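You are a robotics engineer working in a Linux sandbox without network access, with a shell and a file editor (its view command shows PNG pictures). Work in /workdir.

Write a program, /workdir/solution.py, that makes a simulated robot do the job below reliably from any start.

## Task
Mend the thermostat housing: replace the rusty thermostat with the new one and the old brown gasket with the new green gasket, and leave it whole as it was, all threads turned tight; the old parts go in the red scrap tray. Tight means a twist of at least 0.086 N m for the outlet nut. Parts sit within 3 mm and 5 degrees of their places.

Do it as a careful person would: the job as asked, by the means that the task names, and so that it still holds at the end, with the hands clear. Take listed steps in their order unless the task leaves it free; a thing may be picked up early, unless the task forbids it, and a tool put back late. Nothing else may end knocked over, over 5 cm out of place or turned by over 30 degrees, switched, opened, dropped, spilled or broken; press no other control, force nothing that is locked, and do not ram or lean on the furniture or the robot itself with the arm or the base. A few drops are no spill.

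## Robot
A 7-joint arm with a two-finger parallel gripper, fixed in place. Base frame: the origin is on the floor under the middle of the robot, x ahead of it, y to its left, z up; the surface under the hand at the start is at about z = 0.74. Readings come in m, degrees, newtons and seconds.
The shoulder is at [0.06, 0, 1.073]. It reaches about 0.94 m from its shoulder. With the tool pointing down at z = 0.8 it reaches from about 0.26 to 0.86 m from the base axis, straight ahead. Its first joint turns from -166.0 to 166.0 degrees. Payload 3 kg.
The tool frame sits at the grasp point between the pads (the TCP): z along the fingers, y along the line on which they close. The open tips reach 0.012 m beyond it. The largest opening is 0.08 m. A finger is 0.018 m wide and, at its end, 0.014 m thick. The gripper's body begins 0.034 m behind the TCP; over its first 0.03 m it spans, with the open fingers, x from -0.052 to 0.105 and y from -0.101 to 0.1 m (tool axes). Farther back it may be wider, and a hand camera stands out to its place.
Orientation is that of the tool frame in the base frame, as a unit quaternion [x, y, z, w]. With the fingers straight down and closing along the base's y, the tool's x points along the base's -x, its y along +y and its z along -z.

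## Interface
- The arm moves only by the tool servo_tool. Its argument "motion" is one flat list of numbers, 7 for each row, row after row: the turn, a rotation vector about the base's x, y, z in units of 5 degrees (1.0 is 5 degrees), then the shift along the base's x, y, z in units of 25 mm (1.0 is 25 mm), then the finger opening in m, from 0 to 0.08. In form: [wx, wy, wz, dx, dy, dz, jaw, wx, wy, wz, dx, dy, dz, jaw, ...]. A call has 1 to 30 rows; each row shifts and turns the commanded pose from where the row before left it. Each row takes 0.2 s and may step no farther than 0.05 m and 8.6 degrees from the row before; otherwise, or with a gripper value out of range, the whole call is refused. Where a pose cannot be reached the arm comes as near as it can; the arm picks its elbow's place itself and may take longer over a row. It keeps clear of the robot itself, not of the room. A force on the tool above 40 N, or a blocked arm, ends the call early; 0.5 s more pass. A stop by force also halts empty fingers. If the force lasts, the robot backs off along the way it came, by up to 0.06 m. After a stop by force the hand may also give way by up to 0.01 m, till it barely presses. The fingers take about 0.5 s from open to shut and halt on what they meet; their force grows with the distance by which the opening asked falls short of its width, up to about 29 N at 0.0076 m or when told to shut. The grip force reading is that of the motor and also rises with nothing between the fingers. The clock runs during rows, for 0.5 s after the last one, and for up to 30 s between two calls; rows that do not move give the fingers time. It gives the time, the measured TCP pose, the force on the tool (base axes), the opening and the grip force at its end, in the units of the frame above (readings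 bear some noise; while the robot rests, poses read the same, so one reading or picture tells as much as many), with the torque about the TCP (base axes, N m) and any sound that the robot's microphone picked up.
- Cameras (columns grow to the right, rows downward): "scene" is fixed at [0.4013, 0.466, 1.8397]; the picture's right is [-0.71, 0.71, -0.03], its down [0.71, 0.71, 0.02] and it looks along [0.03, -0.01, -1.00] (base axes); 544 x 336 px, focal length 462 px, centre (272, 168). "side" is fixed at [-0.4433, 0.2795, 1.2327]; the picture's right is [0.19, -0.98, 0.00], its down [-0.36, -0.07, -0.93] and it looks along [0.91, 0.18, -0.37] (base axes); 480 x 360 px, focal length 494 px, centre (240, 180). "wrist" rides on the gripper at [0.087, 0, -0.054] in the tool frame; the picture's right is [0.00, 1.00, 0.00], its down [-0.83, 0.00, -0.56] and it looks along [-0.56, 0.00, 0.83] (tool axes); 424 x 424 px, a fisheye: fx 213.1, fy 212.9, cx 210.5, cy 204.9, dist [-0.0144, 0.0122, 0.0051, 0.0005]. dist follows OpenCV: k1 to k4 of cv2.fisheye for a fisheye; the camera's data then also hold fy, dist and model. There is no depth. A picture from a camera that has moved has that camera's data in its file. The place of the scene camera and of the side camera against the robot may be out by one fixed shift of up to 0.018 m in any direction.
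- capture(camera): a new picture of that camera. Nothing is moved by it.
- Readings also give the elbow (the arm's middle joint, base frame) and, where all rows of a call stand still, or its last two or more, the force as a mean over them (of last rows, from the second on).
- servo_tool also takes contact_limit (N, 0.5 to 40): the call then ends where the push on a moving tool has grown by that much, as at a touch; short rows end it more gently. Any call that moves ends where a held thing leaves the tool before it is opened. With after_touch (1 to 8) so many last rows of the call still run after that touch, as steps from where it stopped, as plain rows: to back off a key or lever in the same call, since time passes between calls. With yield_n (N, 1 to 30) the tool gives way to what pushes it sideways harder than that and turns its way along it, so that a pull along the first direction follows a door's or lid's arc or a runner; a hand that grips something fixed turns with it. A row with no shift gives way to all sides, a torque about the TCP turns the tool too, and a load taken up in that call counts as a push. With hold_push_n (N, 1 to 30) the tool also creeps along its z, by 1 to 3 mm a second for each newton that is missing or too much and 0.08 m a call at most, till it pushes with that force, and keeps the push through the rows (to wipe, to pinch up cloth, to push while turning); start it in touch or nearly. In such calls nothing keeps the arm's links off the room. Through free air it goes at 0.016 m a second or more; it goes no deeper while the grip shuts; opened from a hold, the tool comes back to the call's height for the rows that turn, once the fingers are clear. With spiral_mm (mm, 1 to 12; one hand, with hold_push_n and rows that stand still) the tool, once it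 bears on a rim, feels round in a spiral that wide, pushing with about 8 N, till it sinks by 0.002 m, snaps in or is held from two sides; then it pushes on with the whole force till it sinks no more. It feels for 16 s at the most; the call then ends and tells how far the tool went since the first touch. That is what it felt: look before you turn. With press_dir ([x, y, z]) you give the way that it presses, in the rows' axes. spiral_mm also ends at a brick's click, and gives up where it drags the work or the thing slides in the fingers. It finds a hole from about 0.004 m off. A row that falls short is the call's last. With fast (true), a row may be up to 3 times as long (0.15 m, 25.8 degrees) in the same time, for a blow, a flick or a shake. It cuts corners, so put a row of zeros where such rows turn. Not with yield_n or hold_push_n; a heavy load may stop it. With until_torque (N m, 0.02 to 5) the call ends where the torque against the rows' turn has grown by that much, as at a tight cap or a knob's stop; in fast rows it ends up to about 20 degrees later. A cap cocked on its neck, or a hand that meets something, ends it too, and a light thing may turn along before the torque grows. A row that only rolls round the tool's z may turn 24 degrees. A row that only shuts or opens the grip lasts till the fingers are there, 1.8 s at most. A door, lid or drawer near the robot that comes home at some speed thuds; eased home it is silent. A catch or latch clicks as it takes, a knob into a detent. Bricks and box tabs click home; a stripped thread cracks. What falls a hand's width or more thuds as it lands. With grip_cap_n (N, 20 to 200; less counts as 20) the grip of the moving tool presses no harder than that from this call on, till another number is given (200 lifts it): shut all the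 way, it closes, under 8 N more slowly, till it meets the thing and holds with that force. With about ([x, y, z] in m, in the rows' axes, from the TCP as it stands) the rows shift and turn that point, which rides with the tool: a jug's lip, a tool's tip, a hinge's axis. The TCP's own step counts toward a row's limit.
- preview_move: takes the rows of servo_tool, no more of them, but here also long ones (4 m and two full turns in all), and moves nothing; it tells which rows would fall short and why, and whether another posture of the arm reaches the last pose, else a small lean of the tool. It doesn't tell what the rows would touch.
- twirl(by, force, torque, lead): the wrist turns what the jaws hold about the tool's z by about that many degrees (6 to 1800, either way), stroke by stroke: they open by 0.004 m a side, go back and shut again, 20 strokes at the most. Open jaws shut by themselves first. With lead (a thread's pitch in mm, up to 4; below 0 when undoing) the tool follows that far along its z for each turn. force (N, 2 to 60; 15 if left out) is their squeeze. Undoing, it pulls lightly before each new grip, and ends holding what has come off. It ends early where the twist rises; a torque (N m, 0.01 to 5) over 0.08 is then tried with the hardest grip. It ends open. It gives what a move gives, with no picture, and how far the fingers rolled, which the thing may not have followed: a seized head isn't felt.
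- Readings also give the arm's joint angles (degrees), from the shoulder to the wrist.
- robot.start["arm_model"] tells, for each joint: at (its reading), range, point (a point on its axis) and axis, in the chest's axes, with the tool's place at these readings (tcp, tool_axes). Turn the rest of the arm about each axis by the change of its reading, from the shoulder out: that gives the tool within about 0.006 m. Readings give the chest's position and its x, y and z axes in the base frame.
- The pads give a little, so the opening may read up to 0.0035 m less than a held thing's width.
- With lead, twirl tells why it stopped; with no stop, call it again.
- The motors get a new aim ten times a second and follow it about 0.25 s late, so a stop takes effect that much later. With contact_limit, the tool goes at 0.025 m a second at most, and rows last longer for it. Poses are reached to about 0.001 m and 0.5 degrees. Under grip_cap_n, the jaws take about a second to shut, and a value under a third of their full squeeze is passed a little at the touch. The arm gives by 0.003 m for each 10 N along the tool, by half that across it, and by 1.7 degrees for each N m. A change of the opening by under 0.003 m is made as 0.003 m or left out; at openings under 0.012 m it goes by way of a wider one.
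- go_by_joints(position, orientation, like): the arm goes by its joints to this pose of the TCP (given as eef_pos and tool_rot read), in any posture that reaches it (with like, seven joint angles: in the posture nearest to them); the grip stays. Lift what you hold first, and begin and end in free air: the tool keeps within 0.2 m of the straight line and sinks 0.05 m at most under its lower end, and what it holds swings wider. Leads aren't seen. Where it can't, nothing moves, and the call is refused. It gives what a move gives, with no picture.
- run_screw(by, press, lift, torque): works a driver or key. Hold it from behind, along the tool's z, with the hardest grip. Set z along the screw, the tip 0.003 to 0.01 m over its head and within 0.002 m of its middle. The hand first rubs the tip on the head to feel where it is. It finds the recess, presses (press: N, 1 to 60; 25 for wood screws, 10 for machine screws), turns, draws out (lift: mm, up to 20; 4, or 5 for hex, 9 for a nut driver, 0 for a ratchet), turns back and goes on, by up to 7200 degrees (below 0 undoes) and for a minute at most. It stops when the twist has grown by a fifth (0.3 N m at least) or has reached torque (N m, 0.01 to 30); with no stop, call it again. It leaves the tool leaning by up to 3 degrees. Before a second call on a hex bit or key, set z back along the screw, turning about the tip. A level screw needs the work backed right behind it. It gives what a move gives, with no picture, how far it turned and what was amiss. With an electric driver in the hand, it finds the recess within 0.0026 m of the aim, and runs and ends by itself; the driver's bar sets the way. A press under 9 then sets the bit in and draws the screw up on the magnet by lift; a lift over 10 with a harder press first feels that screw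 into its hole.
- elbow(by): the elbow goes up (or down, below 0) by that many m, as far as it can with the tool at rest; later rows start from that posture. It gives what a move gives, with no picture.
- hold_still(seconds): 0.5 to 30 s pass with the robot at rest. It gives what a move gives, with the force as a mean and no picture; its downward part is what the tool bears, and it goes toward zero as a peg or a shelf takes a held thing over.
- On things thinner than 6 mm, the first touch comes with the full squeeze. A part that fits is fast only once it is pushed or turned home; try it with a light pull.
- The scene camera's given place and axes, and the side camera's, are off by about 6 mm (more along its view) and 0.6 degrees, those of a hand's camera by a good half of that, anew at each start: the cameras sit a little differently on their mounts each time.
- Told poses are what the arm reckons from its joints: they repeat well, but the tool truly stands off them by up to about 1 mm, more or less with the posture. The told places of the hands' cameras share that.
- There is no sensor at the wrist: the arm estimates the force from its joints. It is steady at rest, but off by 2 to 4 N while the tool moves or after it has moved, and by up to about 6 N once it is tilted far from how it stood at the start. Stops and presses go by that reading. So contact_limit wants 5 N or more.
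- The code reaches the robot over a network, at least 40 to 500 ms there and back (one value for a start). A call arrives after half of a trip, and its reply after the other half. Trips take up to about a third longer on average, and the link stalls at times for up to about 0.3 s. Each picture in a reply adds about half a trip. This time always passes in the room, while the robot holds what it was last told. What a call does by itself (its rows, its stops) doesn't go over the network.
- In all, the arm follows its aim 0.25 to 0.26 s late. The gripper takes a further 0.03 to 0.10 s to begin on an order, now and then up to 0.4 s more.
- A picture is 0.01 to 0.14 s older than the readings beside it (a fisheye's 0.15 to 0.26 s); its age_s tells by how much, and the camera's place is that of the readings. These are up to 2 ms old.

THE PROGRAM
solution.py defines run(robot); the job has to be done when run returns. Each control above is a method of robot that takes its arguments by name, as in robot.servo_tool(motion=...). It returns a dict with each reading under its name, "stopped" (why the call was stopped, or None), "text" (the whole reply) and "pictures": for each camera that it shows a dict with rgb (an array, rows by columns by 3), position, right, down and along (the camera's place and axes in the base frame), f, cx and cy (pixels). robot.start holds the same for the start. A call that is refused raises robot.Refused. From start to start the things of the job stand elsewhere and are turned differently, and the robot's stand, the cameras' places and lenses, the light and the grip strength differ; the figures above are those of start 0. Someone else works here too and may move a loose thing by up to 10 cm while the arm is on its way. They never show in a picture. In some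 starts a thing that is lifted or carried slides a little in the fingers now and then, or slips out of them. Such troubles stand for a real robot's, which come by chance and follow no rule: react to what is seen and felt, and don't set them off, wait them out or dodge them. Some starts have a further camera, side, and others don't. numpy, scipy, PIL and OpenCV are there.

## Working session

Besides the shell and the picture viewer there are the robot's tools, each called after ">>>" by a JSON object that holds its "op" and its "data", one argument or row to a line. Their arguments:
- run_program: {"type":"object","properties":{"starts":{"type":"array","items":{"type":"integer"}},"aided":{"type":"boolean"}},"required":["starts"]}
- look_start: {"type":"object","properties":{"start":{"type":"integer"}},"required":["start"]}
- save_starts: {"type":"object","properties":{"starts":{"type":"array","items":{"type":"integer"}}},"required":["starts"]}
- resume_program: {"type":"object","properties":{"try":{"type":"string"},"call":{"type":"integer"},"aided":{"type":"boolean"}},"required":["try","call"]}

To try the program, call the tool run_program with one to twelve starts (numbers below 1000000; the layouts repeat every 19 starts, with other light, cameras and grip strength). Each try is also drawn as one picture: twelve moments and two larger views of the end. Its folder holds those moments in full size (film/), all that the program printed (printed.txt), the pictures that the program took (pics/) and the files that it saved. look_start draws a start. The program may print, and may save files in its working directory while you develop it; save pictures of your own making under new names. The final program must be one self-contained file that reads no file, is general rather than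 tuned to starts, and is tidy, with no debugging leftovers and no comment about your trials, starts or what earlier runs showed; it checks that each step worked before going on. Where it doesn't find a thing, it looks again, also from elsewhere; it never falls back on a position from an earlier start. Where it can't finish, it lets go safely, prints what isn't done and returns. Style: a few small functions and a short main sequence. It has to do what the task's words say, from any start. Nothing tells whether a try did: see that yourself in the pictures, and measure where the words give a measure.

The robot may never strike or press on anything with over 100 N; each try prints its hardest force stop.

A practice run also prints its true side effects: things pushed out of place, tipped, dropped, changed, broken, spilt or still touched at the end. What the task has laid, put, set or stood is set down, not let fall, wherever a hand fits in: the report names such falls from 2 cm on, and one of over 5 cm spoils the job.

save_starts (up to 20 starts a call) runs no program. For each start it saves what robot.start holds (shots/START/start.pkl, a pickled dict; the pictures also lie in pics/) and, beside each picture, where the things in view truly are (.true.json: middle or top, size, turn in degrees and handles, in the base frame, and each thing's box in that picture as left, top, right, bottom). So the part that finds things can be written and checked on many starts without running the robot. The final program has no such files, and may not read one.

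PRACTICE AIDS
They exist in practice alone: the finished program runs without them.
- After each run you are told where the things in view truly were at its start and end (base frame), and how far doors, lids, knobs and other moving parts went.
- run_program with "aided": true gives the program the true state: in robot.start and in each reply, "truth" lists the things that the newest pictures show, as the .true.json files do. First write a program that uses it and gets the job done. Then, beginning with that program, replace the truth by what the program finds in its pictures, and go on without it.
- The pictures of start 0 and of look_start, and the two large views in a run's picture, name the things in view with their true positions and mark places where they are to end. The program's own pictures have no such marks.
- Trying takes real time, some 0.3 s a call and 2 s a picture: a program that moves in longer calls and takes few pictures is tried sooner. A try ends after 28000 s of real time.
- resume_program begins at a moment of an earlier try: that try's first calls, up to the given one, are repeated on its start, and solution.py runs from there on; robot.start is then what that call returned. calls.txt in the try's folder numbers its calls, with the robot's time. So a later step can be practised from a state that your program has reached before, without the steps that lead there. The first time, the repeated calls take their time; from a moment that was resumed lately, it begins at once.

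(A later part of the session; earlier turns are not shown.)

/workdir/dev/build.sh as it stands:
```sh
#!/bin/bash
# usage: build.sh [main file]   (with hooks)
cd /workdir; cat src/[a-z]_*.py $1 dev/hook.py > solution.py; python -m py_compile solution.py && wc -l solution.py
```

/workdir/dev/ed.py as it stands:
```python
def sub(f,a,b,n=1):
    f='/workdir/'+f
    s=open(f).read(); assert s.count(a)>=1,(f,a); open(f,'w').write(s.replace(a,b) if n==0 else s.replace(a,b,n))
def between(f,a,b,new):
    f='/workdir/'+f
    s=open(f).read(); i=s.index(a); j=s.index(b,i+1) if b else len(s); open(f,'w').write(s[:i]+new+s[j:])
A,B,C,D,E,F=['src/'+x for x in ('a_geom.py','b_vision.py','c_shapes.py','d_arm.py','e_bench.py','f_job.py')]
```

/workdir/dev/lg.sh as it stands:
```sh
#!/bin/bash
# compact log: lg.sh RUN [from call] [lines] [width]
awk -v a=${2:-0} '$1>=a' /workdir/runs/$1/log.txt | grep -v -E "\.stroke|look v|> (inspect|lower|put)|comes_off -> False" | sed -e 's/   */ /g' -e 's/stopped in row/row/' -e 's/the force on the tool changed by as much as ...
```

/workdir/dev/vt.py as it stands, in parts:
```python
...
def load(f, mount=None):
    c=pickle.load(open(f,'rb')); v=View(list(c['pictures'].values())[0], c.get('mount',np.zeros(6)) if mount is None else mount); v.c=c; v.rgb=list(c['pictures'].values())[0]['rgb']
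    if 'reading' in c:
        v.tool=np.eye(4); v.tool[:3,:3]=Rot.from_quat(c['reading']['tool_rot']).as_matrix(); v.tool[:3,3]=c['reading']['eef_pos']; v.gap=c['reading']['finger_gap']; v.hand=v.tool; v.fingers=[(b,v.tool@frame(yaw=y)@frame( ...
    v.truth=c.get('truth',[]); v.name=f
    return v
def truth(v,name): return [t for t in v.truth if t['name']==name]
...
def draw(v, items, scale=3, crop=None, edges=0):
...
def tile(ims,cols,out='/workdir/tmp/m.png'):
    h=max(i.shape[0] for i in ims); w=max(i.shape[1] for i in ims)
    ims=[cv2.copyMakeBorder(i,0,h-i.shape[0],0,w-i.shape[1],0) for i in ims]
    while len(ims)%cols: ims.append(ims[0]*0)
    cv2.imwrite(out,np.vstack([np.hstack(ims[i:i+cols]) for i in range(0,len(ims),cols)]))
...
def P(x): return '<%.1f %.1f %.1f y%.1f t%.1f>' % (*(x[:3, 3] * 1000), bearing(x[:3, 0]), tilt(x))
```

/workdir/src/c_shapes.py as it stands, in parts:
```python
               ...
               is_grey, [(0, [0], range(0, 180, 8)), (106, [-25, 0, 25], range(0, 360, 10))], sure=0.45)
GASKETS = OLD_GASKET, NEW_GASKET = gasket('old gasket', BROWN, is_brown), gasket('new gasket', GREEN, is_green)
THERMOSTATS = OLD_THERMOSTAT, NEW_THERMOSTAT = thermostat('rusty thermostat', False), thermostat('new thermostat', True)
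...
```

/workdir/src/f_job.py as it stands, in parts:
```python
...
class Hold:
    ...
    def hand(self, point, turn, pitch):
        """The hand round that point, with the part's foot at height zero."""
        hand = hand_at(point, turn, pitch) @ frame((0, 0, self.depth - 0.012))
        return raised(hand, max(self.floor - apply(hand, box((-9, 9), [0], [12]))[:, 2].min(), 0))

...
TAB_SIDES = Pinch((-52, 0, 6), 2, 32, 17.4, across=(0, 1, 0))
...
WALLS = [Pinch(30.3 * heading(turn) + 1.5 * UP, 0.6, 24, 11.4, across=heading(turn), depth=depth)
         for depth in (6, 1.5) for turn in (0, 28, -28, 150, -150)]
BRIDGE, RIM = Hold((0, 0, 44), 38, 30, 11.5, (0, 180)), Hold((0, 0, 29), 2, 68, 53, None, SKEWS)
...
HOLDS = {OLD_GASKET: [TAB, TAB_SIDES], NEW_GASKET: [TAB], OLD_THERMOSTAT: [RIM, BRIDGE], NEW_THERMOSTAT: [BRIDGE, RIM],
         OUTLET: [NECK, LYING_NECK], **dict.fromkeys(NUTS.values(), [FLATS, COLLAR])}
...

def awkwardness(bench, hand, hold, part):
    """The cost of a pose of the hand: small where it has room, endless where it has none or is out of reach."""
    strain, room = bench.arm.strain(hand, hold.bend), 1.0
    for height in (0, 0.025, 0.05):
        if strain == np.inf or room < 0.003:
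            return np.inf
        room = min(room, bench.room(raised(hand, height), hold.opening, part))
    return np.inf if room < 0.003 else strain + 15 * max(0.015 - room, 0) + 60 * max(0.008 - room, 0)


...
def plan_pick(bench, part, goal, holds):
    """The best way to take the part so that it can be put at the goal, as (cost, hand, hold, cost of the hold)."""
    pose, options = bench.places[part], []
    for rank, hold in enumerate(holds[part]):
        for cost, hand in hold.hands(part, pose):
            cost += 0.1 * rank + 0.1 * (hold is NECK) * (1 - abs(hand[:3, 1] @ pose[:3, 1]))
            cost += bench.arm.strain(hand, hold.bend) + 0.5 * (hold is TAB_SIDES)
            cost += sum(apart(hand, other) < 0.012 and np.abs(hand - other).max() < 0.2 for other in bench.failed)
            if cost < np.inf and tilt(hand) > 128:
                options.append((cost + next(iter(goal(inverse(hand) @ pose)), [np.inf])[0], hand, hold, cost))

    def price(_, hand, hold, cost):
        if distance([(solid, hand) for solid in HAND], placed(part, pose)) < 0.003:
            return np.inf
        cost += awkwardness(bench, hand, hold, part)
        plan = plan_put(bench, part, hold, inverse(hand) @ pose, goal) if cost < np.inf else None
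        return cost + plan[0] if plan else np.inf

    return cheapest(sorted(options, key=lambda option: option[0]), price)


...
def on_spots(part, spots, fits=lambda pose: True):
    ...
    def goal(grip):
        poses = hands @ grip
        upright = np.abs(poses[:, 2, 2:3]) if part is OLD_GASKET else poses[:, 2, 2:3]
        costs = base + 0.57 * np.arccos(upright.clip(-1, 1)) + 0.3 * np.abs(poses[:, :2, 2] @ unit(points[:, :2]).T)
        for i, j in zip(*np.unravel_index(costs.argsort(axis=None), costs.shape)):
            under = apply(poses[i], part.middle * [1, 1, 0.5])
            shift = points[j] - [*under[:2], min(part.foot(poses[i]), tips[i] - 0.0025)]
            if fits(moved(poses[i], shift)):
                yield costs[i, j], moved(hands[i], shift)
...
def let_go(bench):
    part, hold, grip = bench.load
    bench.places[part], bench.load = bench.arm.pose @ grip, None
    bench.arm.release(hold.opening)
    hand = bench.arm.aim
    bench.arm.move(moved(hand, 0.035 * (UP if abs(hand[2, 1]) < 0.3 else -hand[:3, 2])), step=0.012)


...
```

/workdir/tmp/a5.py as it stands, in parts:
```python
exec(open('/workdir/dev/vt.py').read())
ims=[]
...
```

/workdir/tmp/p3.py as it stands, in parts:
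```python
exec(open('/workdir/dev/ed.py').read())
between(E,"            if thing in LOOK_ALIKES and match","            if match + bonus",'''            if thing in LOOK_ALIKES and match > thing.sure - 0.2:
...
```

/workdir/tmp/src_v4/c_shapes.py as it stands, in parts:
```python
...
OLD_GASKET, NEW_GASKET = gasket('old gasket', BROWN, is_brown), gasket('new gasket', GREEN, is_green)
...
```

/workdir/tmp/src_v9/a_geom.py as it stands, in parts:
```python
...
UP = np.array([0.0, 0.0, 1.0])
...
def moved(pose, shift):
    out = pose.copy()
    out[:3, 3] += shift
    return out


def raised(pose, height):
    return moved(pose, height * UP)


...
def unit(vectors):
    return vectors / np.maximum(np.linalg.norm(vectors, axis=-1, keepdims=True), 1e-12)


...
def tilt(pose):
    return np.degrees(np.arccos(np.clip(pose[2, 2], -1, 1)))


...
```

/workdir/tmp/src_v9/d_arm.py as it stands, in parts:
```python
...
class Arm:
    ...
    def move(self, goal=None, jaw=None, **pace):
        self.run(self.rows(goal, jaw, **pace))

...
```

View /workdir/tmp/m.png

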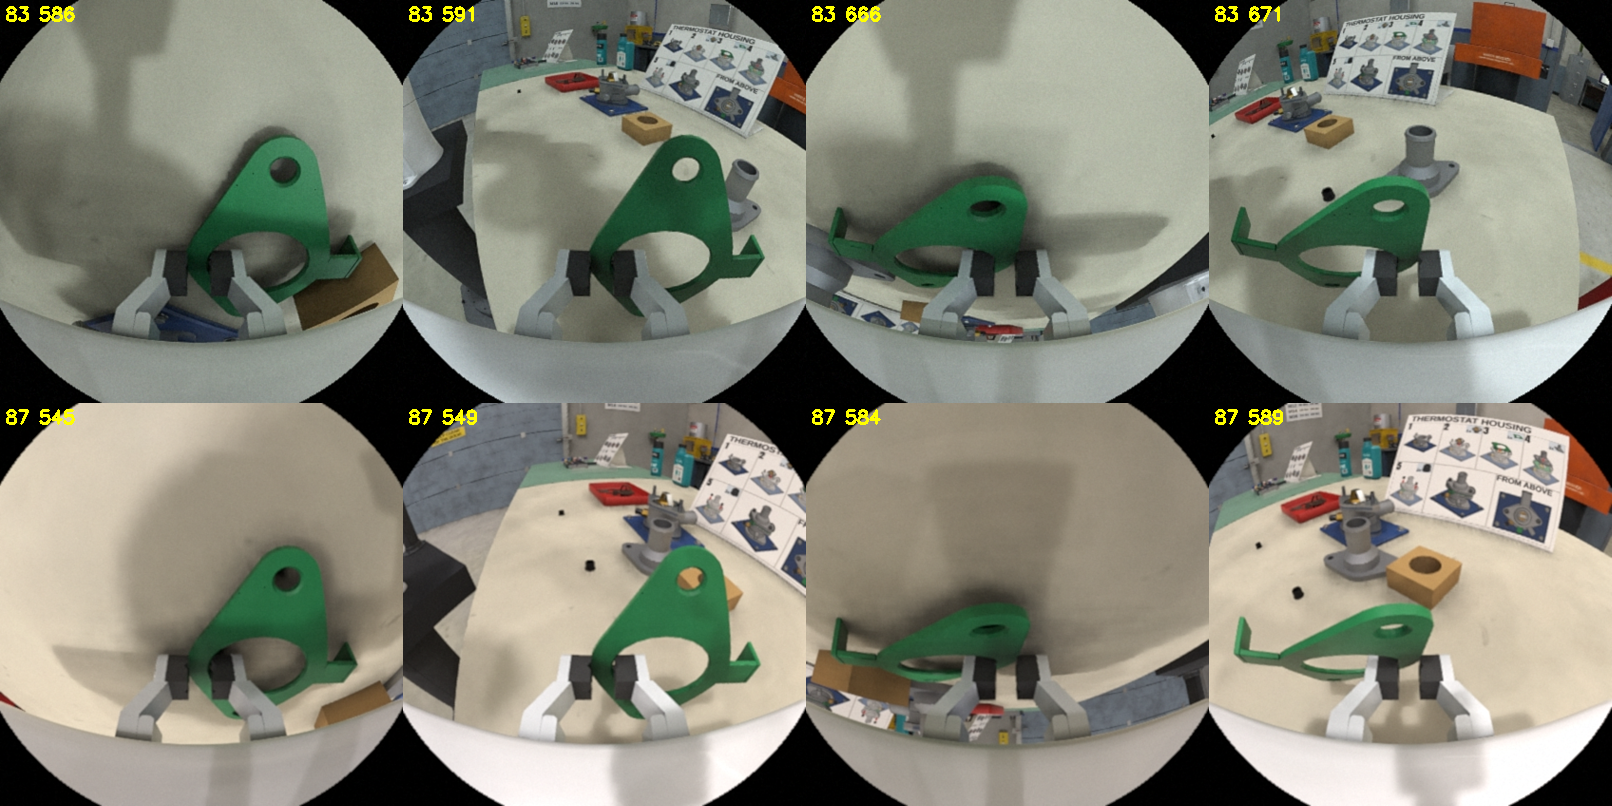

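```bash
cd /workdir; python - <<'E'
exec(open('/workdir/dev/ed.py').read())
sub(F,'for depth in (6, 1.5) for turn in (0, 28, -28, 150, -150)]','for depth in (6, 1.5) for turn in (150, -150, 0, 28, -28)]')
sub(F,'''def awkwardness(bench, hand, hold, part):''','''def drawn_back(hand):
    """Where the hand goes once it has let go: up, or back along its fingers where these could hook the part."""
    steep = tilt(hand) > 125 and abs(hand[2, 1]) < 0.3
    return raised(hand, 0.035) if steep else moved(hand, -0.11 * hand[:3, 2])


def awkwardness(bench, hand, hold, part):''')
sub(F,'''    for height in (0, 0.025, 0.05):
        if strain == np.inf or room < 0.003:
            return np.inf
        room = min(room, bench.room(raised(hand, height), hold.opening, part))
''','''    for pose in (hand, raised(hand, 0.025), raised(hand, 0.05), drawn_back(hand)):
        if strain == np.inf or room < 0.003:
            return np.inf
        room = min(room, bench.room(pose, hold.opening, part))
''')
sub(F,'''    hand = bench.arm.aim
    bench.arm.move(moved(hand, 0.035 * (UP if abs(hand[2, 1]) < 0.3 else -hand[:3, 2])), step=0.012)
''','''    bench.arm.move(drawn_back(bench.arm.aim), step=0.012)
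''')
sub(F,'''        upright = np.abs(poses[:, 2, 2:3]) if part is OLD_GASKET else poses[:, 2, 2:3]
        costs = base + 0.57 * np.arccos(upright.clip(-1, 1)) + 0.3 * np.abs(poses[:, :2, 2] @ unit(points[:, :2]).T)
''','''        up = poses[:, 2, 2:3].clip(-1, 1)
        lean = np.arccos(np.abs(up) if part in GASKETS else up) + 3 * (part is NEW_GASKET) * (up < 0.1)
        costs = base + 0.57 * lean + 0.3 * np.abs(poses[:, :2, 2] @ unit(points[:, :2]).T)
''')
E
grep -h stays_behind runs/0[345]*/log.txt | awk '{print $4,$5,$6,$7,$8,$9}' | tr -d '(),[]' > tmp/sb.txt; wc -l tmp/sb.txt; python - <<'E'
import numpy as np
rows=[l.split() for l in open('/workdir/tmp/sb.txt')]
for h in ('0.012','0.042'):
    A=np.array([[float(r[3]),float(r[4])] for r in rows if r[0]==h and len(r)>=5])
    print(h,len(A)); H=np.histogram2d(A[:,0],A[:,1],bins=[np.arange(0,1.01,.1)]*2)[0].astype(int); print(H)
E
dev/lg.sh 053_start81 255 60 150 | grep -v sightings | grep -A22 "> shed"; grep -A14 "> shed" runs/053_start81/log.txt | grep "look v"
```

```text
128 tmp/sb.txt
0.012 83
[[ 0  0  0  0  0  0  0  0  0  0]
 [ 0  0  0  0  0  0  0  0  0  0]
 [ 0  0 17  2  0  0  0  0  0  0]
 [ 4  5 11  6  0  0  0  0  0  0]
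 [16  9  1  3  9  0  0  0  0  0]
 [ 0  0  0  0  0  0  0  0  0  0]
 [ 0  0  0  0  0  0  0  0  0  0]
 [ 0  0  0  0  0  0  0  0  0  0]
 [ 0  0  0  0  0  0  0  0  0  0]
 [ 0  0  0  0  0  0  0  0  0  0]]
0.042 45
[[ 0  0  0  1  0  0  0  0  0  0]
 [ 0  0  0  4  0  0  0  0  0  0]
 [ 0 10  0  2  2  0  0  0  0  0]
 [ 0 16  0  0  0  0  0  0  0  0]
 [ 0 10  0  0  0  0  0  0  0  0]
 [ 0  0  0  0  0  0  0  0  0  0]
 [ 0  0  0  0  0  0  0  0  0  0]
 [ 0  0  0  0  0  0  0  0  0  0]
 [ 0  0  0  0  0  0  0  0  0  0]
 [ 0  0  0  0  0  0  0  0  0  0]]
 293 495.1 > shed old_gasket
 297 500.4 in_hand match 0.55 shift [-0. -0.1 0.1] turn [ 0.1 0.1 -0. ]
 297 500.4 stays_behind (0.012, 2) False [0.24 0.3 ]
 301 513.0 in_hand match 0.53 shift [-0. 0. 0.] turn [-0. 0. -0.]
 301 513.0 stays_behind (0.012, 10) False [0.43 0.35]
 305 535.6 in_hand match 0.53 shift [ 0. 0. -0.] turn [-0. -0. -0.]
 305 535.6 stays_behind (0.012, 20) False [0.43 0.35]
 309 558.2 in_hand match 0.53 shift [-0.1 -0.1 0. ] turn [ 0. -0. -0.]
 309 558.2 stays_behind (0.012, 20) True [0.43 0.35]
 313 563.3 in_hand match 0.59 shift [-0.2 0. 0.3] turn [-0. -0.1 0.1]
 313 563.3 stays_behind (0.042, 0.5) True [0.47 0.13]
 314 566.7 DROP 1 <384.0 530.4 920.8 y-126.3 t179.9>
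 314 566.7 ! lower Mishap dropped on purpose
 314 566.7 ! put Mishap dropped on purpose
 314 566.7 ! take_off_outlet Mishap dropped on purpose
 314 566.7 > recover 
 317 569.8 > search water_outlet [0.3843 0.5307 0.8627]
 332 598.1 = inspect -> <409.8 552.2 812.6 y44.7 t0.0> (0.8s)
 332 598.1 = search -> <409.8 552.2 812.6 y44.7 t0.0> (6.9s)
 332 598.1 > take_off_outlet 
 339 606.7 = inspect -> <409.7 552.4 812.5 y44.7 t0.0> (0.7s)
 339 606.7 = plan_pick water_outlet -> [0.03736 <409.7 552.4 869.5 y-135.3 t180.0> 0.008586] (0.1s)
 339 606.7 > pick water_outlet <409.7 552.4 869.5 y-135.3 t180.0> 
--
 350 620.4 > shed old_gasket
 354 625.8 in_hand match 0.53 shift [-0. -0.4 -0. ] turn [0.1 0.1 0.1]
 354 625.8 stays_behind (0.012, 2) False [0.28 0.29]
 358 638.3 in_hand match 0.52 shift [ 0. -0. 0.] turn [-0. 0. -0.]
 358 638.3 stays_behind (0.012, 10) False [0.28 0.29]
 362 660.9 in_hand match 0.52 shift [-0. 0.1 -0.1] turn [-0. -0. -0.]
 362 660.9 stays_behind (0.012, 20) False [0.28 0.29]
 366 683.5 in_hand match 0.52 shift [-0. -0. 0.1] turn [ 0. -0. 0.1]
 366 683.5 stays_behind (0.012, 20) False [0.28 0.29]
 370 716.1 in_hand match 0.52 shift [-0. 0. 0.1] turn [-0. 0. -0.1]
 370 716.1 stays_behind (0.012, 30) False [0.28 0.29]
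 374 748.7 in_hand match 0.52 shift [ 0.1 -0.1 0. ] turn [-0. -0. 0.]
 374 748.7 stays_behind (0.012, 30) False [0.28 0.29]
 377 753.7 in_hand match 0.72 shift [ 0.7 -0.4 -0.4] turn [ 0. -0.1 0.3]
 383 760.2 stop: row 5: touch aske [0.2685, 0.4393, 0.7995] F [2.0, -0.7, -0.2] gap 0.034
 385 761.3 in_hand match 0.69 shift [ 0.5 0.6 -0.2] turn [-0.1 0.2 -0.2]
 385 761.3 = lower -> 0.003449 (0.7s)
 387 763.6 > take_off_outlet 
 297  500.4     look v25 <409.9 551.7 882.7 y-134.5 t179.9> gap 0.0339
 301  513.0     look v26 <409.9 551.7 882.8 y-134.5 t179.9> gap 0.034
 305  535.6     look v27 <409.9 551.7 882.8 y-134.5 t179.9> gap 0.034
 309  558.2     look v28 <409.8 551.7 882.8 y-134.5 t179.9> gap 0.034
 313  563.3     look v29 <409.9 551.3 912.8 y-134.5 t179.9> gap 0.034
 354  625.8     look v38 <409.2 551.9 881.6 y-135.5 t179.9> gap 0.034
 358  638.3     look v39 <409.2 551.9 881.6 y-135.5 t179.9> gap 0.034
 362  660.9     look v40 <409.2 551.8 881.5 y-135.5 t179.9> gap 0.034
 366  683.5     look v41 <409.2 551.9 881.6 y-135.5 t179.9> gap 0.034
 370  716.1     look v42 <409.2 551.9 881.6 y-135.5 t179.9> gap 0.034
```

```bash
cd /workdir; cat > tmp/a6.py <<'E'
exec(open('/workdir/dev/vt.py').read())
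ims=[]
for i in (25,26,29,33,38,42,43,44):
    v=load(f'runs/053_start81/v{i}.pkl'); im=draw(v,[],1.0); cv2.putText(im,'%d c%d'%(i,v.c['call']),(5,20),0,0.6,(0,255,255),2); ims.append(im)
    print(i,P(v.hand),[(np.round(t['centre'],4).tolist(),t['yaw'],t['tilt']) for t in truth(v,'old gasket')])
tile(ims,4)
E
python tmp/a6.py
```

```text
25 <409.9 551.7 882.7 y-134.5 t179.9> []
26 <409.9 551.7 882.8 y-134.5 t179.9> []
29 <409.9 551.3 912.8 y-134.5 t179.9> []
33 <409.7 552.2 916.2 y177.3 t179.7> []
38 <409.2 551.9 881.6 y-135.5 t179.9> []
42 <409.2 551.9 881.6 y-135.5 t179.9> []
43 <409.2 551.9 881.6 y-135.5 t179.9> []
44 <267.9 438.2 824.6 y-90.0 t179.7> []
```

View /workdir/tmp/m.png

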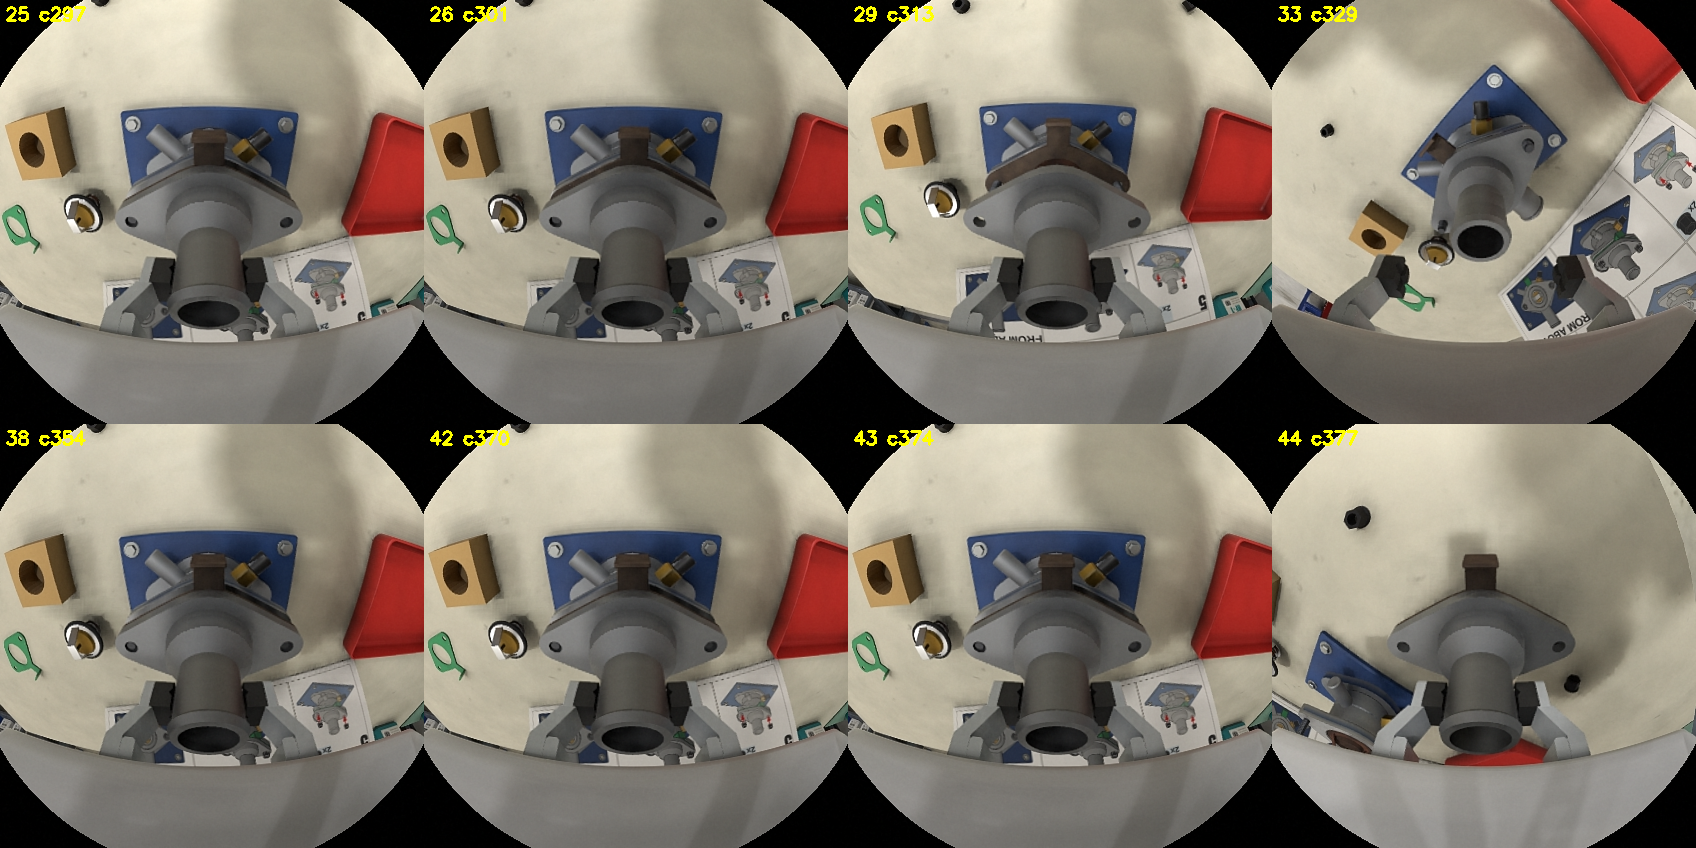

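```bash
cd /workdir; for r in runs/0[345]*; do [ -f $r/log.txt ] && n=$(grep -c "stays_behind (0.012" $r/log.txt) && [ $n -gt 1 ] && echo "$r $(grep stays_behind $r/log.txt | awk '{print $4,$5,$6,$7,$8}' | tr -d '(),' | sed 's/0.012/a/;s/0.042/B/;s/False/F/;s/True/T/' | tr '\n' ';')"; done; grep -l stays_behind runs/0[345]*/log.txt | wc -l; dev/res.sh 053_start83:542:7:9 053_start87:496:7:9 053_start87:524:7:9 053_start79:439:5:7; grep -E "^(542|496|524) " runs/053_start8[37]/calls.txt | cut -c1-100
```

```text
runs/035_start54 a 2 F [0.22 0.22];a 10 T [0.41 0.07];B 0.5 T [0.3 0.11];
runs/035_start55 a 2 T [0.38 0.2;B 0.5 F [0.19 0.37];a 10 T [0.45 0.19];B 0.5 T [0.39 0.13];
runs/035_start56 a 2 F [0.36 0.35];a 10 F [0.29 0.3;a 20 T [0.41 0.08];B 0.5 T [0.38 0.12];
runs/035_start58 a 2 F [0.41 0.41];a 10 F [0.27 0.32];a 20 T [0.45 0.11];B 0.5 T [0.46 0.15];
runs/035_start60 a 2 F [0.2 0.2];a 10 T [0.39 0.08];B 0.5 T [0.27 0.12];
runs/035_start61 a 2 F [0.46 0.47];a 10 T [0.47 0.09];B 0.5 T [0.36 0.14];
runs/035_start62 a 2 F [0.2 0.2];a 10 T [0.43 0.19];B 0.5 T [0.26 0.11];
runs/035_start64 a 2 F [0.35 0.35];a 10 F [0.28 0.31];a 20 T [0.44 0.11];B 0.5 T [0.44 0.12];
runs/035_start65 a 2 F [0.21 0.21];a 10 F [0.23 0.28];a 20 T [0.37 0.07];B 0.5 T [0.28 0.13];
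runs/040_start66 a 2 F [0.27 0.29];a 10 F [0.35 0.27];a 20 T [0.43 0.08];B 0.5 T [0.43 0.1;
runs/040_start67 a 2 F [0.44 0.44];a 10 F [0.47 0.47];a 20 T [0.46 0.1;B 0.5 T [0.41 0.14];
runs/040_start68 a 2 T [0.33 0.23];B 0.5 F [0.22 0.38];a 10 T [0.45 0.09];B 0.5 T [0.37 0.13];
runs/040_start69 a 2 F [0.39 0.39];a 10 T [0.35 0.18];B 0.5 F [0.21 0.36];a 20 T [0.42 0.09];B 0.5 T [0.38 0.12];
runs/040_start71 a 2 F [0.41 0.41];a 10 T [0.37 0.23];B 0.5 F [0.22 0.4;a 20 T [0.42 0.09];B 0.5 T [0.4 0.13];
runs/040_start73 a 2 F [0.29 0.29];a 10 T [0.35 0.18];B 0.5 F [0.19 0.38];a 20 T [0.45 0.07];B 0.5 T [0.29 0.12];
runs/040_start74 a 2 T [0.4 0.2];B 0.5 F [0.09 0.39];a 10 T [0.42 0.1;B 0.5 T [0.31 0.12];
runs/040_start77 a 2 F [0.22 0.26];a 10 T [0.4 0.06];B 0.5 T [0.28 0.11];
runs/043_start218 a 2 F [0.4 0.41];a 10 F [0.41 0.4;a 20 T [0.38 0.22];B 0.5 T [0.39 0.12];
runs/043_start221 a 2 F [0.41 0.4;a 10 T [0.38 0.22];B 0.5 F [0.15 0.35];a 20 T [0.43 0.14];B 0.5 T [0.46 0.11];
runs/053_start78 a 2 T [0.39 0.2;B 0.5 F [0.25 0.4;a 10 T [0.44 0.07];B 0.5 T [0.38 0.13];
runs/053_start79 a 2 F [0.39 0.38];a 10 F [0.3 0.28];a 20 T [0.48 0.09];B 0.5 T [0.45 0.13];
runs/053_start80 a 2 F [0.33 0.29];a 10 T [0.43 0.09];B 0.5 T [0.47 0.14];
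runs/053_start81 a 2 F [0.24 0.3;a 10 F [0.43 0.35];a 20 F [0.43 0.35];a 20 T [0.43 0.35];B 0.5 T [0.47 0.13];a 2 F [0.28 0.29];a 10 F [0.28 0.29];a 20 F [0.28 0.29];a 20 F [0.28 0.29];a 30 F [0.28 0.29];a 30 F [0.28 0.29];
runs/053_start84 a 2 F [0.38 0.38];a 10 F [0.39 0.39];a 20 T [0.37 0.21];B 0.5 T [0.32 0.13];
runs/053_start85 a 2 F [0.45 0.45];a 10 T [0.47 0.08];B 0.5 T [0.43 0.16];
runs/053_start87 a 2 T [0.33 0.17];B 0.5 F [0.16 0.36];a 10 T [0.47 0.07];B 0.5 T [0.33 0.12];
36
1850 solution.py
runs/053_start83/calls.txt:496 938.0 s servo_tool
runs/053_start83/calls.txt:524 986.8 s servo_tool
runs/053_start83/calls.txt:542 1028.5 s capture
runs/053_start87/calls.txt:496 855.6 s capture
runs/053_start87/calls.txt:524 909.3 s servo_tool
runs/053_start87/calls.txt:542 934.8 s servo_tool
```

```bash
cd /workdir; grep -E "^(531|433) " runs/053_start87/calls.txt runs/053_start79/calls.txt; dev/res.sh 053_start83:542:7:9 053_start87:531:7:9 053_start79:433:5:7
```

```text
runs/053_start87/calls.txt:433 742.4 s servo_tool
runs/053_start87/calls.txt:531 919.9 s capture
runs/053_start79/calls.txt:433 894.7 s capture
runs/053_start79/calls.txt:531 1121.1 s servo_tool
1850 solution.py
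```

>>> {"op": "resume_program", "data": {
  "try": "053_start83",
  "call": 542,
  "aided": true
}}

```text
start 83: the program ran to its end; ended at 1369 s after 168 calls; force stops 0; side effects: stat gasket is still touched; picture: runs/054_start83/film.png
truly, at the start (base frame, m): new thermostat middle [0.668, -0.318, 0.765], turned -97.0 degrees; new green gasket middle [0.673, -0.154, 0.749], turned 154.0 degrees; water outlet middle [0.58, 0.0, 0.85], turned -90.0 degrees; outlet nut middle [0.58, 0.052, 0.829], turned -90.0 degrees; outlet nut middle [0.58, -0.052, 0.829], turned -90.0 degrees; old brown gasket middle [0.569, 0.0, 0.819], turned -90.0 degrees; red scrap tray inside top [0.58, 0.29, 0.744], turned -90.0 degrees; red scrap tray middle [0.58, 0.29, 0.755], turned -90.0 degrees
truly, at the end (base frame, m): new thermostat middle [0.58, 0.0, 0.805], turned -90.0 degrees; new green gasket middle [0.372, 0.234, 1.035], turned -58.0 degrees; water outlet middle [0.506, -0.404, 0.777], turned -35.0 degrees; outlet nut middle [0.381, 0.34, 0.746], turned -120.0 degrees; outlet nut middle [0.421, -0.319, 0.746], turned -60.0 degrees; rusty thermostat middle [0.58, 0.222, 0.769], turned -60.0 degrees; old brown gasket middle [0.581, 0.334, 0.753], turned -30.0 degrees; red scrap tray inside top [0.58, 0.29, 0.744], turned -90.0 degrees; red scrap tray middle [0.58, 0.29, 0.755], turned -90.0 degrees
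Stopped: the new gasket was not found. Not done: fit the new gasket; fit the water outlet
```

>>> {"op": "resume_program", "data": {
  "try": "053_start87",
  "call": 531,
  "aided": true
}}

```text
start 87: the program ran to its end; ended at 1090 s after 78 calls; force stops 0; side effects: stat gasket is still touched; picture: runs/055_start87/film.png
truly, at the start (base frame, m): new thermostat middle [0.628, 0.39, 0.765], turned 45.0 degrees; new green gasket middle [0.719, 0.253, 0.749], turned 147.0 degrees; water outlet middle [0.445, 0.516, 0.85], turned -45.0 degrees; outlet nut middle [0.409, 0.553, 0.829], turned -45.0 degrees; outlet nut middle [0.482, 0.479, 0.829], turned -45.0 degrees; old brown gasket middle [0.438, 0.509, 0.819], turned -45.0 degrees; red scrap tray inside top [0.24, 0.721, 0.744], turned -45.0 degrees; thermostat rest middle [0.552, 0.354, 0.756], turned -45.0 degrees
truly, at the end (base frame, m): new thermostat middle [0.445, 0.516, 0.805], turned 135.0 degrees; new green gasket middle [0.13, 0.532, 1.036], turned -6.0 degrees; water outlet middle [0.475, 0.377, 0.781], turned -7.0 degrees; outlet nut middle [0.191, 0.488, 0.746], turned 1.0 degrees; outlet nut middle [0.389, 0.318, 0.746], turned 0.0 degrees; rusty thermostat middle [0.288, 0.674, 0.769], turned 0.0 degrees; old brown gasket middle [0.209, 0.753, 0.753], turned 30.0 degrees; red scrap tray inside top [0.24, 0.722, 0.744], turned -45.0 degrees; red scrap tray middle [0.24, 0.722, 0.755], turned -45.0 degrees
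Stopped: the new gasket was not found. Not done: fit the new gasket; fit the water outlet
```

>>> {"op": "resume_program", "data": {
  "try": "053_start79",
  "call": 433,
  "aided": true
}}

```text
start 79: the program ran to its end; ended at 1163 s after 137 calls; force stops 0; side effects: none; picture: runs/056_start79/film.png
truly, at the start (base frame, m): new thermostat middle [0.489, 0.448, 0.765], turned 19.0 degrees; new green gasket middle [0.82, 0.154, 0.749], turned -150.0 degrees; water outlet middle [0.587, 0.516, 0.85], turned -45.0 degrees; outlet nut middle [0.55, 0.553, 0.829], turned -45.0 degrees; outlet nut middle [0.624, 0.479, 0.829], turned -45.0 degrees; old brown gasket middle [0.579, 0.509, 0.819], turned -45.0 degrees; red scrap tray inside top [0.382, 0.721, 0.744], turned -45.0 degrees
truly, at the end (base frame, m): new thermostat middle [0.588, 0.516, 0.805], turned -45.0 degrees; new green gasket middle [0.82, 0.154, 0.749], turned -150.0 degrees; water outlet middle [0.545, 0.247, 0.777], turned 29.0 degrees; outlet nut middle [0.296, 0.589, 0.746], turned -41.0 degrees; outlet nut middle [0.617, 0.445, 0.754], turned 12.0 degrees; rusty thermostat middle [0.429, 0.675, 0.769], turned -76.0 degrees; old brown gasket middle [0.351, 0.753, 0.753], turned 31.0 degrees; red scrap tray inside top [0.382, 0.721, 0.744], turned -45.0 degrees; thermostat rest middle [0.693, 0.354, 0.756], turned -45.0 degrees; leaflet middle [0.854, 0.73, 0.873], turned -48.0 degrees; red scrap tray middle [0.382, 0.721, 0.755], turned -45.0 degrees
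The thermostat and the gasket are replaced, both nuts are tight and the old parts lie in the tray.
```

```bash
cd /workdir; for r in 054_start83 055_start87; do echo == $r; dev/lg.sh $r 0 200 150 | grep -v -E "plan_pick.*None" | head -24 | cut -c1-140; done; cat > tmp/a5.py <<'E'
import sys
exec(open('/workdir/dev/vt.py').read())
ims=[]
for r in sys.argv[1:]:
    fs=sorted(glob.glob(f'runs/{r}/v*.pkl'),key=lambda f:int(f.split('/v')[1][:-4])); vs=[load(f) for f in fs]
    k=[i for i,v in enumerate(vs) if v.c['load'] and v.c['load'][0]=='new gasket' and tilt(v.hand)<125][-1]
    for v in vs[k-1:k+3]:
            im=draw(v,[],0.95); cv2.putText(im,'%s %d'%(r[-2:],v.c['call']),(5,20),0,0.6,(0,255,255),2); ims.append(im)
            print(r,v.c['call'],P(v.hand),v.c['load'] and P(v.hand@v.c['load'][1]),[(np.round(t['centre'],3),t['yaw'],t['tilt']) for t in truth(v,'new green gasket')])
tile(ims,4)
E
python tmp/a5.py 054_start83 055_start87
```

```text
== 054_start83
 0 0.0 > fit new_gasket
 7 1037.7 = sightings new_gasket [v0 v1] <631.7 -160.8 748.8 y45.1 t171.2> 0.06 -> [[0.9307 <632.0 -160.9 749.3 y45.1 t170.3>] [0.8995 <632.
 7 1037.7 = inspect -> <632.0 -160.9 749.3 y45.1 t170.3> (1.2s)
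 7 1037.7 = plan_pick new_gasket -> [1.357 <626.5 -190.6 757.7 y-14.5 t157.0> 0.2768] (0.6s)
 7 1037.7 > pick new_gasket <626.5 -190.6 757.7 y-14.5 t157.0> 
 22 1063.1 in_hand match 0.86 shift [-1.5 0.3 1. ] turn [-1.2 -0.2 -2.3]
 27 1077.9 in_hand match 0.85 shift [-0.2 -0.4 0.3] turn [ 0.6 -0.1 0.2]
 33 1087.0 stop: row 7: touch aske [0.3505, -0.4627, 0.7976] F [-1.8, 4.2, 2.8] gap 0.0119
 33 1087.0 = lower -> -0.0003221 (0.7s)
 35 1090.8 > fit new_gasket
 42 1102.5 = sightings new_gasket [v4 v5] <329.9 -439.2 796.0 y145.6 t81.8> 0.06 -> [[0.1136 <325.6 -440.6 791.4 y138.4 t77.9>]] (0.1s)
 42 1102.5 = sightings new_gasket [v5] <329.9 -439.2 796.0 y145.6 t81.8> 0.2 -> [[0.7395 <360.0 -426.3 740.8 y60.4 t2.5>] [0.3791 <356.9 -42
 48 1112.1 = sightings new_gasket [v6 v7] <360.0 -426.3 740.8 y60.4 t2.5> 0.06 -> [[0.926 <358.5 -425.4 749.6 y61.3 t170.4>] [0.9021 <358.1 
 48 1112.1 = inspect -> <358.5 -425.4 749.5 y61.3 t170.3> (1.7s)
 48 1112.1 = plan_pick new_gasket -> [1.355 <333.8 -443.1 758.1 y-59.1 t157.0> 0.3758] (0.7s)
 48 1112.1 > pick new_gasket <333.8 -443.1 758.1 y-59.1 t157.0> 
 63 1137.4 in_hand match 0.74 shift [ 2. -0.4 -0.5] turn [1.3 0.4 1.4]
 68 1150.3 in_hand match 0.14 wide 0.68 shift [3.6 0.9 6.2] turn [-3.2 4.3 13.6]
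 71 1155.2 in_hand match 0.69 shift [-0. -0.3 0.2] turn [-0.6 -0.4 -0.3]
 77 1163.9 = lower -> -0.001117 (2.0s)
 79 1168.3 > fit new_gasket
 86 1180.3 = sightings new_gasket [v11 v12] <329.9 -435.4 797.7 y127.9 t70.9> 0.06 -> [[0.05965 <331.5 -433.2 799.9 y129.4 t71.9>]] (0.1s)
 86 1180.3 = sightings new_gasket [v12] <329.9 -435.4 797.7 y127.9 t70.9> 0.2 -> [[0.8671 <303.4 -390.9 744.5 y-129.0 t1.7>] [0.4044 <300.7 
 92 1190.1 = sightings new_gasket [v13 v14] <303.4 -390.9 744.5 y-129.0 t1.7> 0.06 -> [[0.9365 <302.7 -391.7 749.6 y-129.0 t170.3>] [0.9082 
== 055_start87
 0 0.0 > fit new_gasket
 7 928.2 = sightings new_gasket [v0 v1] <545.1 159.9 775.4 y127.0 t82.5> 0.06 -> [[0.9263 <540.2 173.5 749.9 y-59.2 t170.1>] [0.9214 <540.2 
 7 928.2 = inspect -> <540.2 173.5 749.9 y-59.2 t170.0> (1.3s)
 7 928.2 = plan_pick new_gasket -> [1.456 <542.1 203.7 758.5 y0.5 t157.0> 0.3715] (0.8s)
 7 928.2 > pick new_gasket <542.1 203.7 758.5 y0.5 t157.0> 
 19 949.7 in_hand match 0.88 shift [-1.6 -0.4 0.5] turn [ 0.4 -0.3 3.2]
 24 962.8 in_hand match 0.91 shift [-0. 0.2 0.5] turn [ 0.3 -0.4 -0.2]
 30 970.7 stop: row 7: touch aske [0.5235, 0.1498, 0.798] F [1.2, -1.9, -0.6] gap 0.012
 30 970.7 = lower -> -0.0003817 (0.2s)
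 32 974.4 > fit new_gasket
 39 985.4 = sightings new_gasket [v4 v5] <553.2 158.9 796.6 y4.0 t82.4> 0.06 -> [[0.03 <553.2 158.9 796.6 y4.0 t82.4>]] (0.1s)
 39 985.4 = sightings new_gasket [v5] <553.2 158.9 796.6 y4.0 t82.4> 0.2 -> [[0.1906 <606.1 287.8 740.3 y102.6 t0.1>] [0.1404 <572.1 224.2 7
 39 985.4 > search new_gasket [0.5532 0.1589 0.7966]
 48 1002.9 = sightings new_gasket [v6 v7 v8] -> [[0.1363 <638.4 211.9 827.2 y79.6 t65.2>] [0.1294 <644.6 228.5 837.9 y-175.6 t77.6>] [0.1287
 57 1028.8 = sightings new_gasket [v9 v10 v11] -> [[0.1043 <544.0 663.3 740.4 y-28.7 t1.7>] [0.09889 <344.8 802.8 738.2 y90.0 t1.9>] [0.0882
 67 1056.2 = sightings new_gasket [v12 v13 v14] -> [[0.1655 <-387.1 187.4 768.2 y51.9 t161.1>] [0.1366 <395.9 317.1 781.1 y79.5 t54.4>] [0.1
 76 1078.8 = sightings new_gasket [v15 v16 v17] -> [[0.2018 <307.5 704.5 737.8 y-28.6 t3.2>] [0.1746 <496.5 324.8 903.0 y103.5 t140.2>] [0.1
 76 1078.8 ! search Stuck the new gasket was not found
 76 1078.8 ! fit Stuck the new gasket was not found
 76 1078.8 > withdraw 
 78 1090.2 end
054_start83 107 <331.1 -383.1 758.3 y-69.3 t156.9> <302.7 -391.7 749.6 y-129.0 t170.3> [(array([ 0.31, -0.38,  0.74]), -41.0, 171)]
054_start83 112 <320.2 -428.5 825.4 y29.5 t100.0> <342.7 -449.3 824.2 y-56.5 t81.8> [(array([ 0.35, -0.43,  0.82]), 142.0, 83)]
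054_start83 124 <342.7 -437.8 881.4 y32.5 t179.8> None [(array([ 0.36, -0.47,  0.86]), 112.0, 116)]
054_start83 127 <342.5 -438.1 881.7 y122.5 t179.8> None [(array([ 0.38, -0.41,  0.86]), -149.0, 108)]
055_start87 19 <541.6 203.3 758.2 y0.3 t157.2> <540.2 173.5 749.9 y-59.2 t170.0> [(array([0.53, 0.18, 0.74]), 28.0, 170)]
055_start87 24 <526.1 148.2 826.6 y90.7 t100.1> <555.5 156.9 825.2 y4.1 t82.4> [(array([0.55, 0.17, 0.82]), -158.0, 82)]
055_start87 36 <543.6 167.8 884.2 y108.6 t179.4> None [(array([0.58, 0.18, 0.86]), -151.0, 109)]
055_start87 39 <543.7 167.9 884.2 y-161.2 t179.4> None [(array([0.52, 0.2 , 0.86]), -35.0, 91)]
```

View /workdir/tmp/m.png

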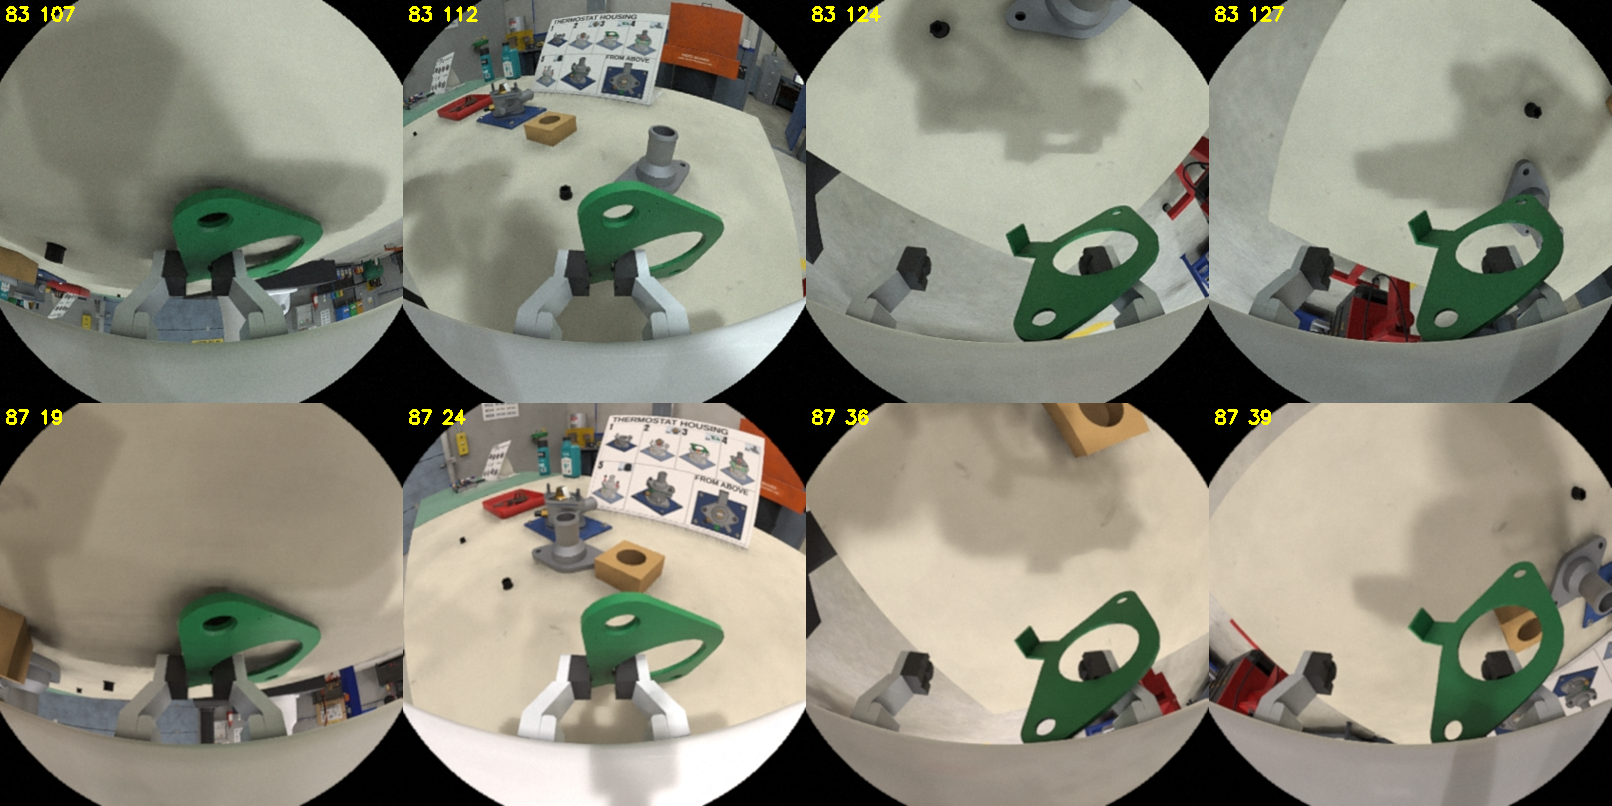

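```bash
cd /workdir; python - <<'E'
exec(open('/workdir/dev/ed.py').read())
sub(F,'''    strain, room = bench.arm.strain(hand, hold.bend), 1.0
''','''    if hold in WALLS and tilt(hand) < 135:  # the gasket would stay hanging on the finger that is through it
        return np.inf
    strain, room = bench.arm.strain(hand, hold.bend), 1.0
''')
sub(F,"0.5 * (hold is TAB_SIDES)","0.5 * (hold is TAB_SIDES and holds is HOLDS)")
E
dev/res.sh 053_start83:542:7:9 053_start87:531:7:9 053_start87:496:7:9
```

```text
1852 solution.py
```

>>> {"op": "resume_program", "data": {
  "try": "053_start83",
  "call": 542,
  "aided": true
}}

```text
start 83: the program ran to its end; ended at 1266 s after 135 calls; force stops 0; side effects: none; picture: runs/057_start83/film.png
truly, at the start (base frame, m): new thermostat middle [0.668, -0.318, 0.765], turned -97.0 degrees; new green gasket middle [0.673, -0.154, 0.749], turned 154.0 degrees; water outlet middle [0.58, 0.0, 0.85], turned -90.0 degrees; outlet nut middle [0.58, 0.052, 0.829], turned -90.0 degrees; outlet nut middle [0.58, -0.052, 0.829], turned -90.0 degrees; old brown gasket middle [0.569, 0.0, 0.819], turned -90.0 degrees; red scrap tray inside top [0.58, 0.29, 0.744], turned -90.0 degrees; red scrap tray middle [0.58, 0.29, 0.755], turned -90.0 degrees
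truly, at the end (base frame, m): new thermostat middle [0.58, 0.0, 0.805], turned -90.0 degrees; new green gasket middle [0.57, 0.0, 0.819], turned -90.0 degrees; water outlet middle [0.579, 0.0, 0.85], turned -90.0 degrees; outlet nut middle [0.381, 0.34, 0.746], turned -120.0 degrees; outlet nut middle [0.421, -0.319, 0.746], turned -60.0 degrees; rusty thermostat middle [0.58, 0.222, 0.769], turned -60.0 degrees; old brown gasket middle [0.581, 0.334, 0.753], turned -30.0 degrees; red scrap tray inside top [0.58, 0.29, 0.744], turned -90.0 degrees; thermostat rest middle [0.54, -0.191, 0.756], turned -90.0 degrees; leaflet middle [0.875, -0.085, 0.873], turned -87.0 degrees; red scrap tray middle [0.58, 0.29, 0.755], turned -90.0 degrees
The thermostat and the gasket are replaced, both nuts are tight and the old parts lie in the tray.
```

>>> {"op": "resume_program", "data": {
  "try": "053_start87",
  "call": 531,
  "aided": true
}}

```text
start 87: the program ran to its end; ended at 1079 s after 104 calls; force stops 0; side effects: none; picture: runs/058_start87/film.png
truly, at the start (base frame, m): new thermostat middle [0.628, 0.39, 0.765], turned 45.0 degrees; new green gasket middle [0.719, 0.253, 0.749], turned 147.0 degrees; water outlet middle [0.445, 0.516, 0.85], turned -45.0 degrees; outlet nut middle [0.409, 0.553, 0.829], turned -45.0 degrees; outlet nut middle [0.482, 0.479, 0.829], turned -45.0 degrees; old brown gasket middle [0.438, 0.509, 0.819], turned -45.0 degrees; red scrap tray inside top [0.24, 0.721, 0.744], turned -45.0 degrees; thermostat rest middle [0.552, 0.354, 0.756], turned -45.0 degrees
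truly, at the end (base frame, m): new thermostat middle [0.445, 0.516, 0.805], turned 135.0 degrees; new green gasket middle [0.438, 0.508, 0.819], turned -45.0 degrees; water outlet middle [0.445, 0.516, 0.85], turned -45.0 degrees; outlet nut middle [0.191, 0.488, 0.746], turned 1.0 degrees; outlet nut middle [0.389, 0.318, 0.746], turned 0.0 degrees; rusty thermostat middle [0.288, 0.674, 0.769], turned 0.0 degrees; old brown gasket middle [0.209, 0.753, 0.753], turned 30.0 degrees; red scrap tray inside top [0.24, 0.722, 0.744], turned -45.0 degrees; thermostat rest middle [0.565, 0.341, 0.756], turned -39.0 degrees; leaflet middle [0.709, 0.628, 0.873], turned -28.0 degrees; red scrap tray middle [0.24, 0.722, 0.755], turned -45.0 degrees
The thermostat and the gasket are replaced, both nuts are tight and the old parts lie in the tray.
```

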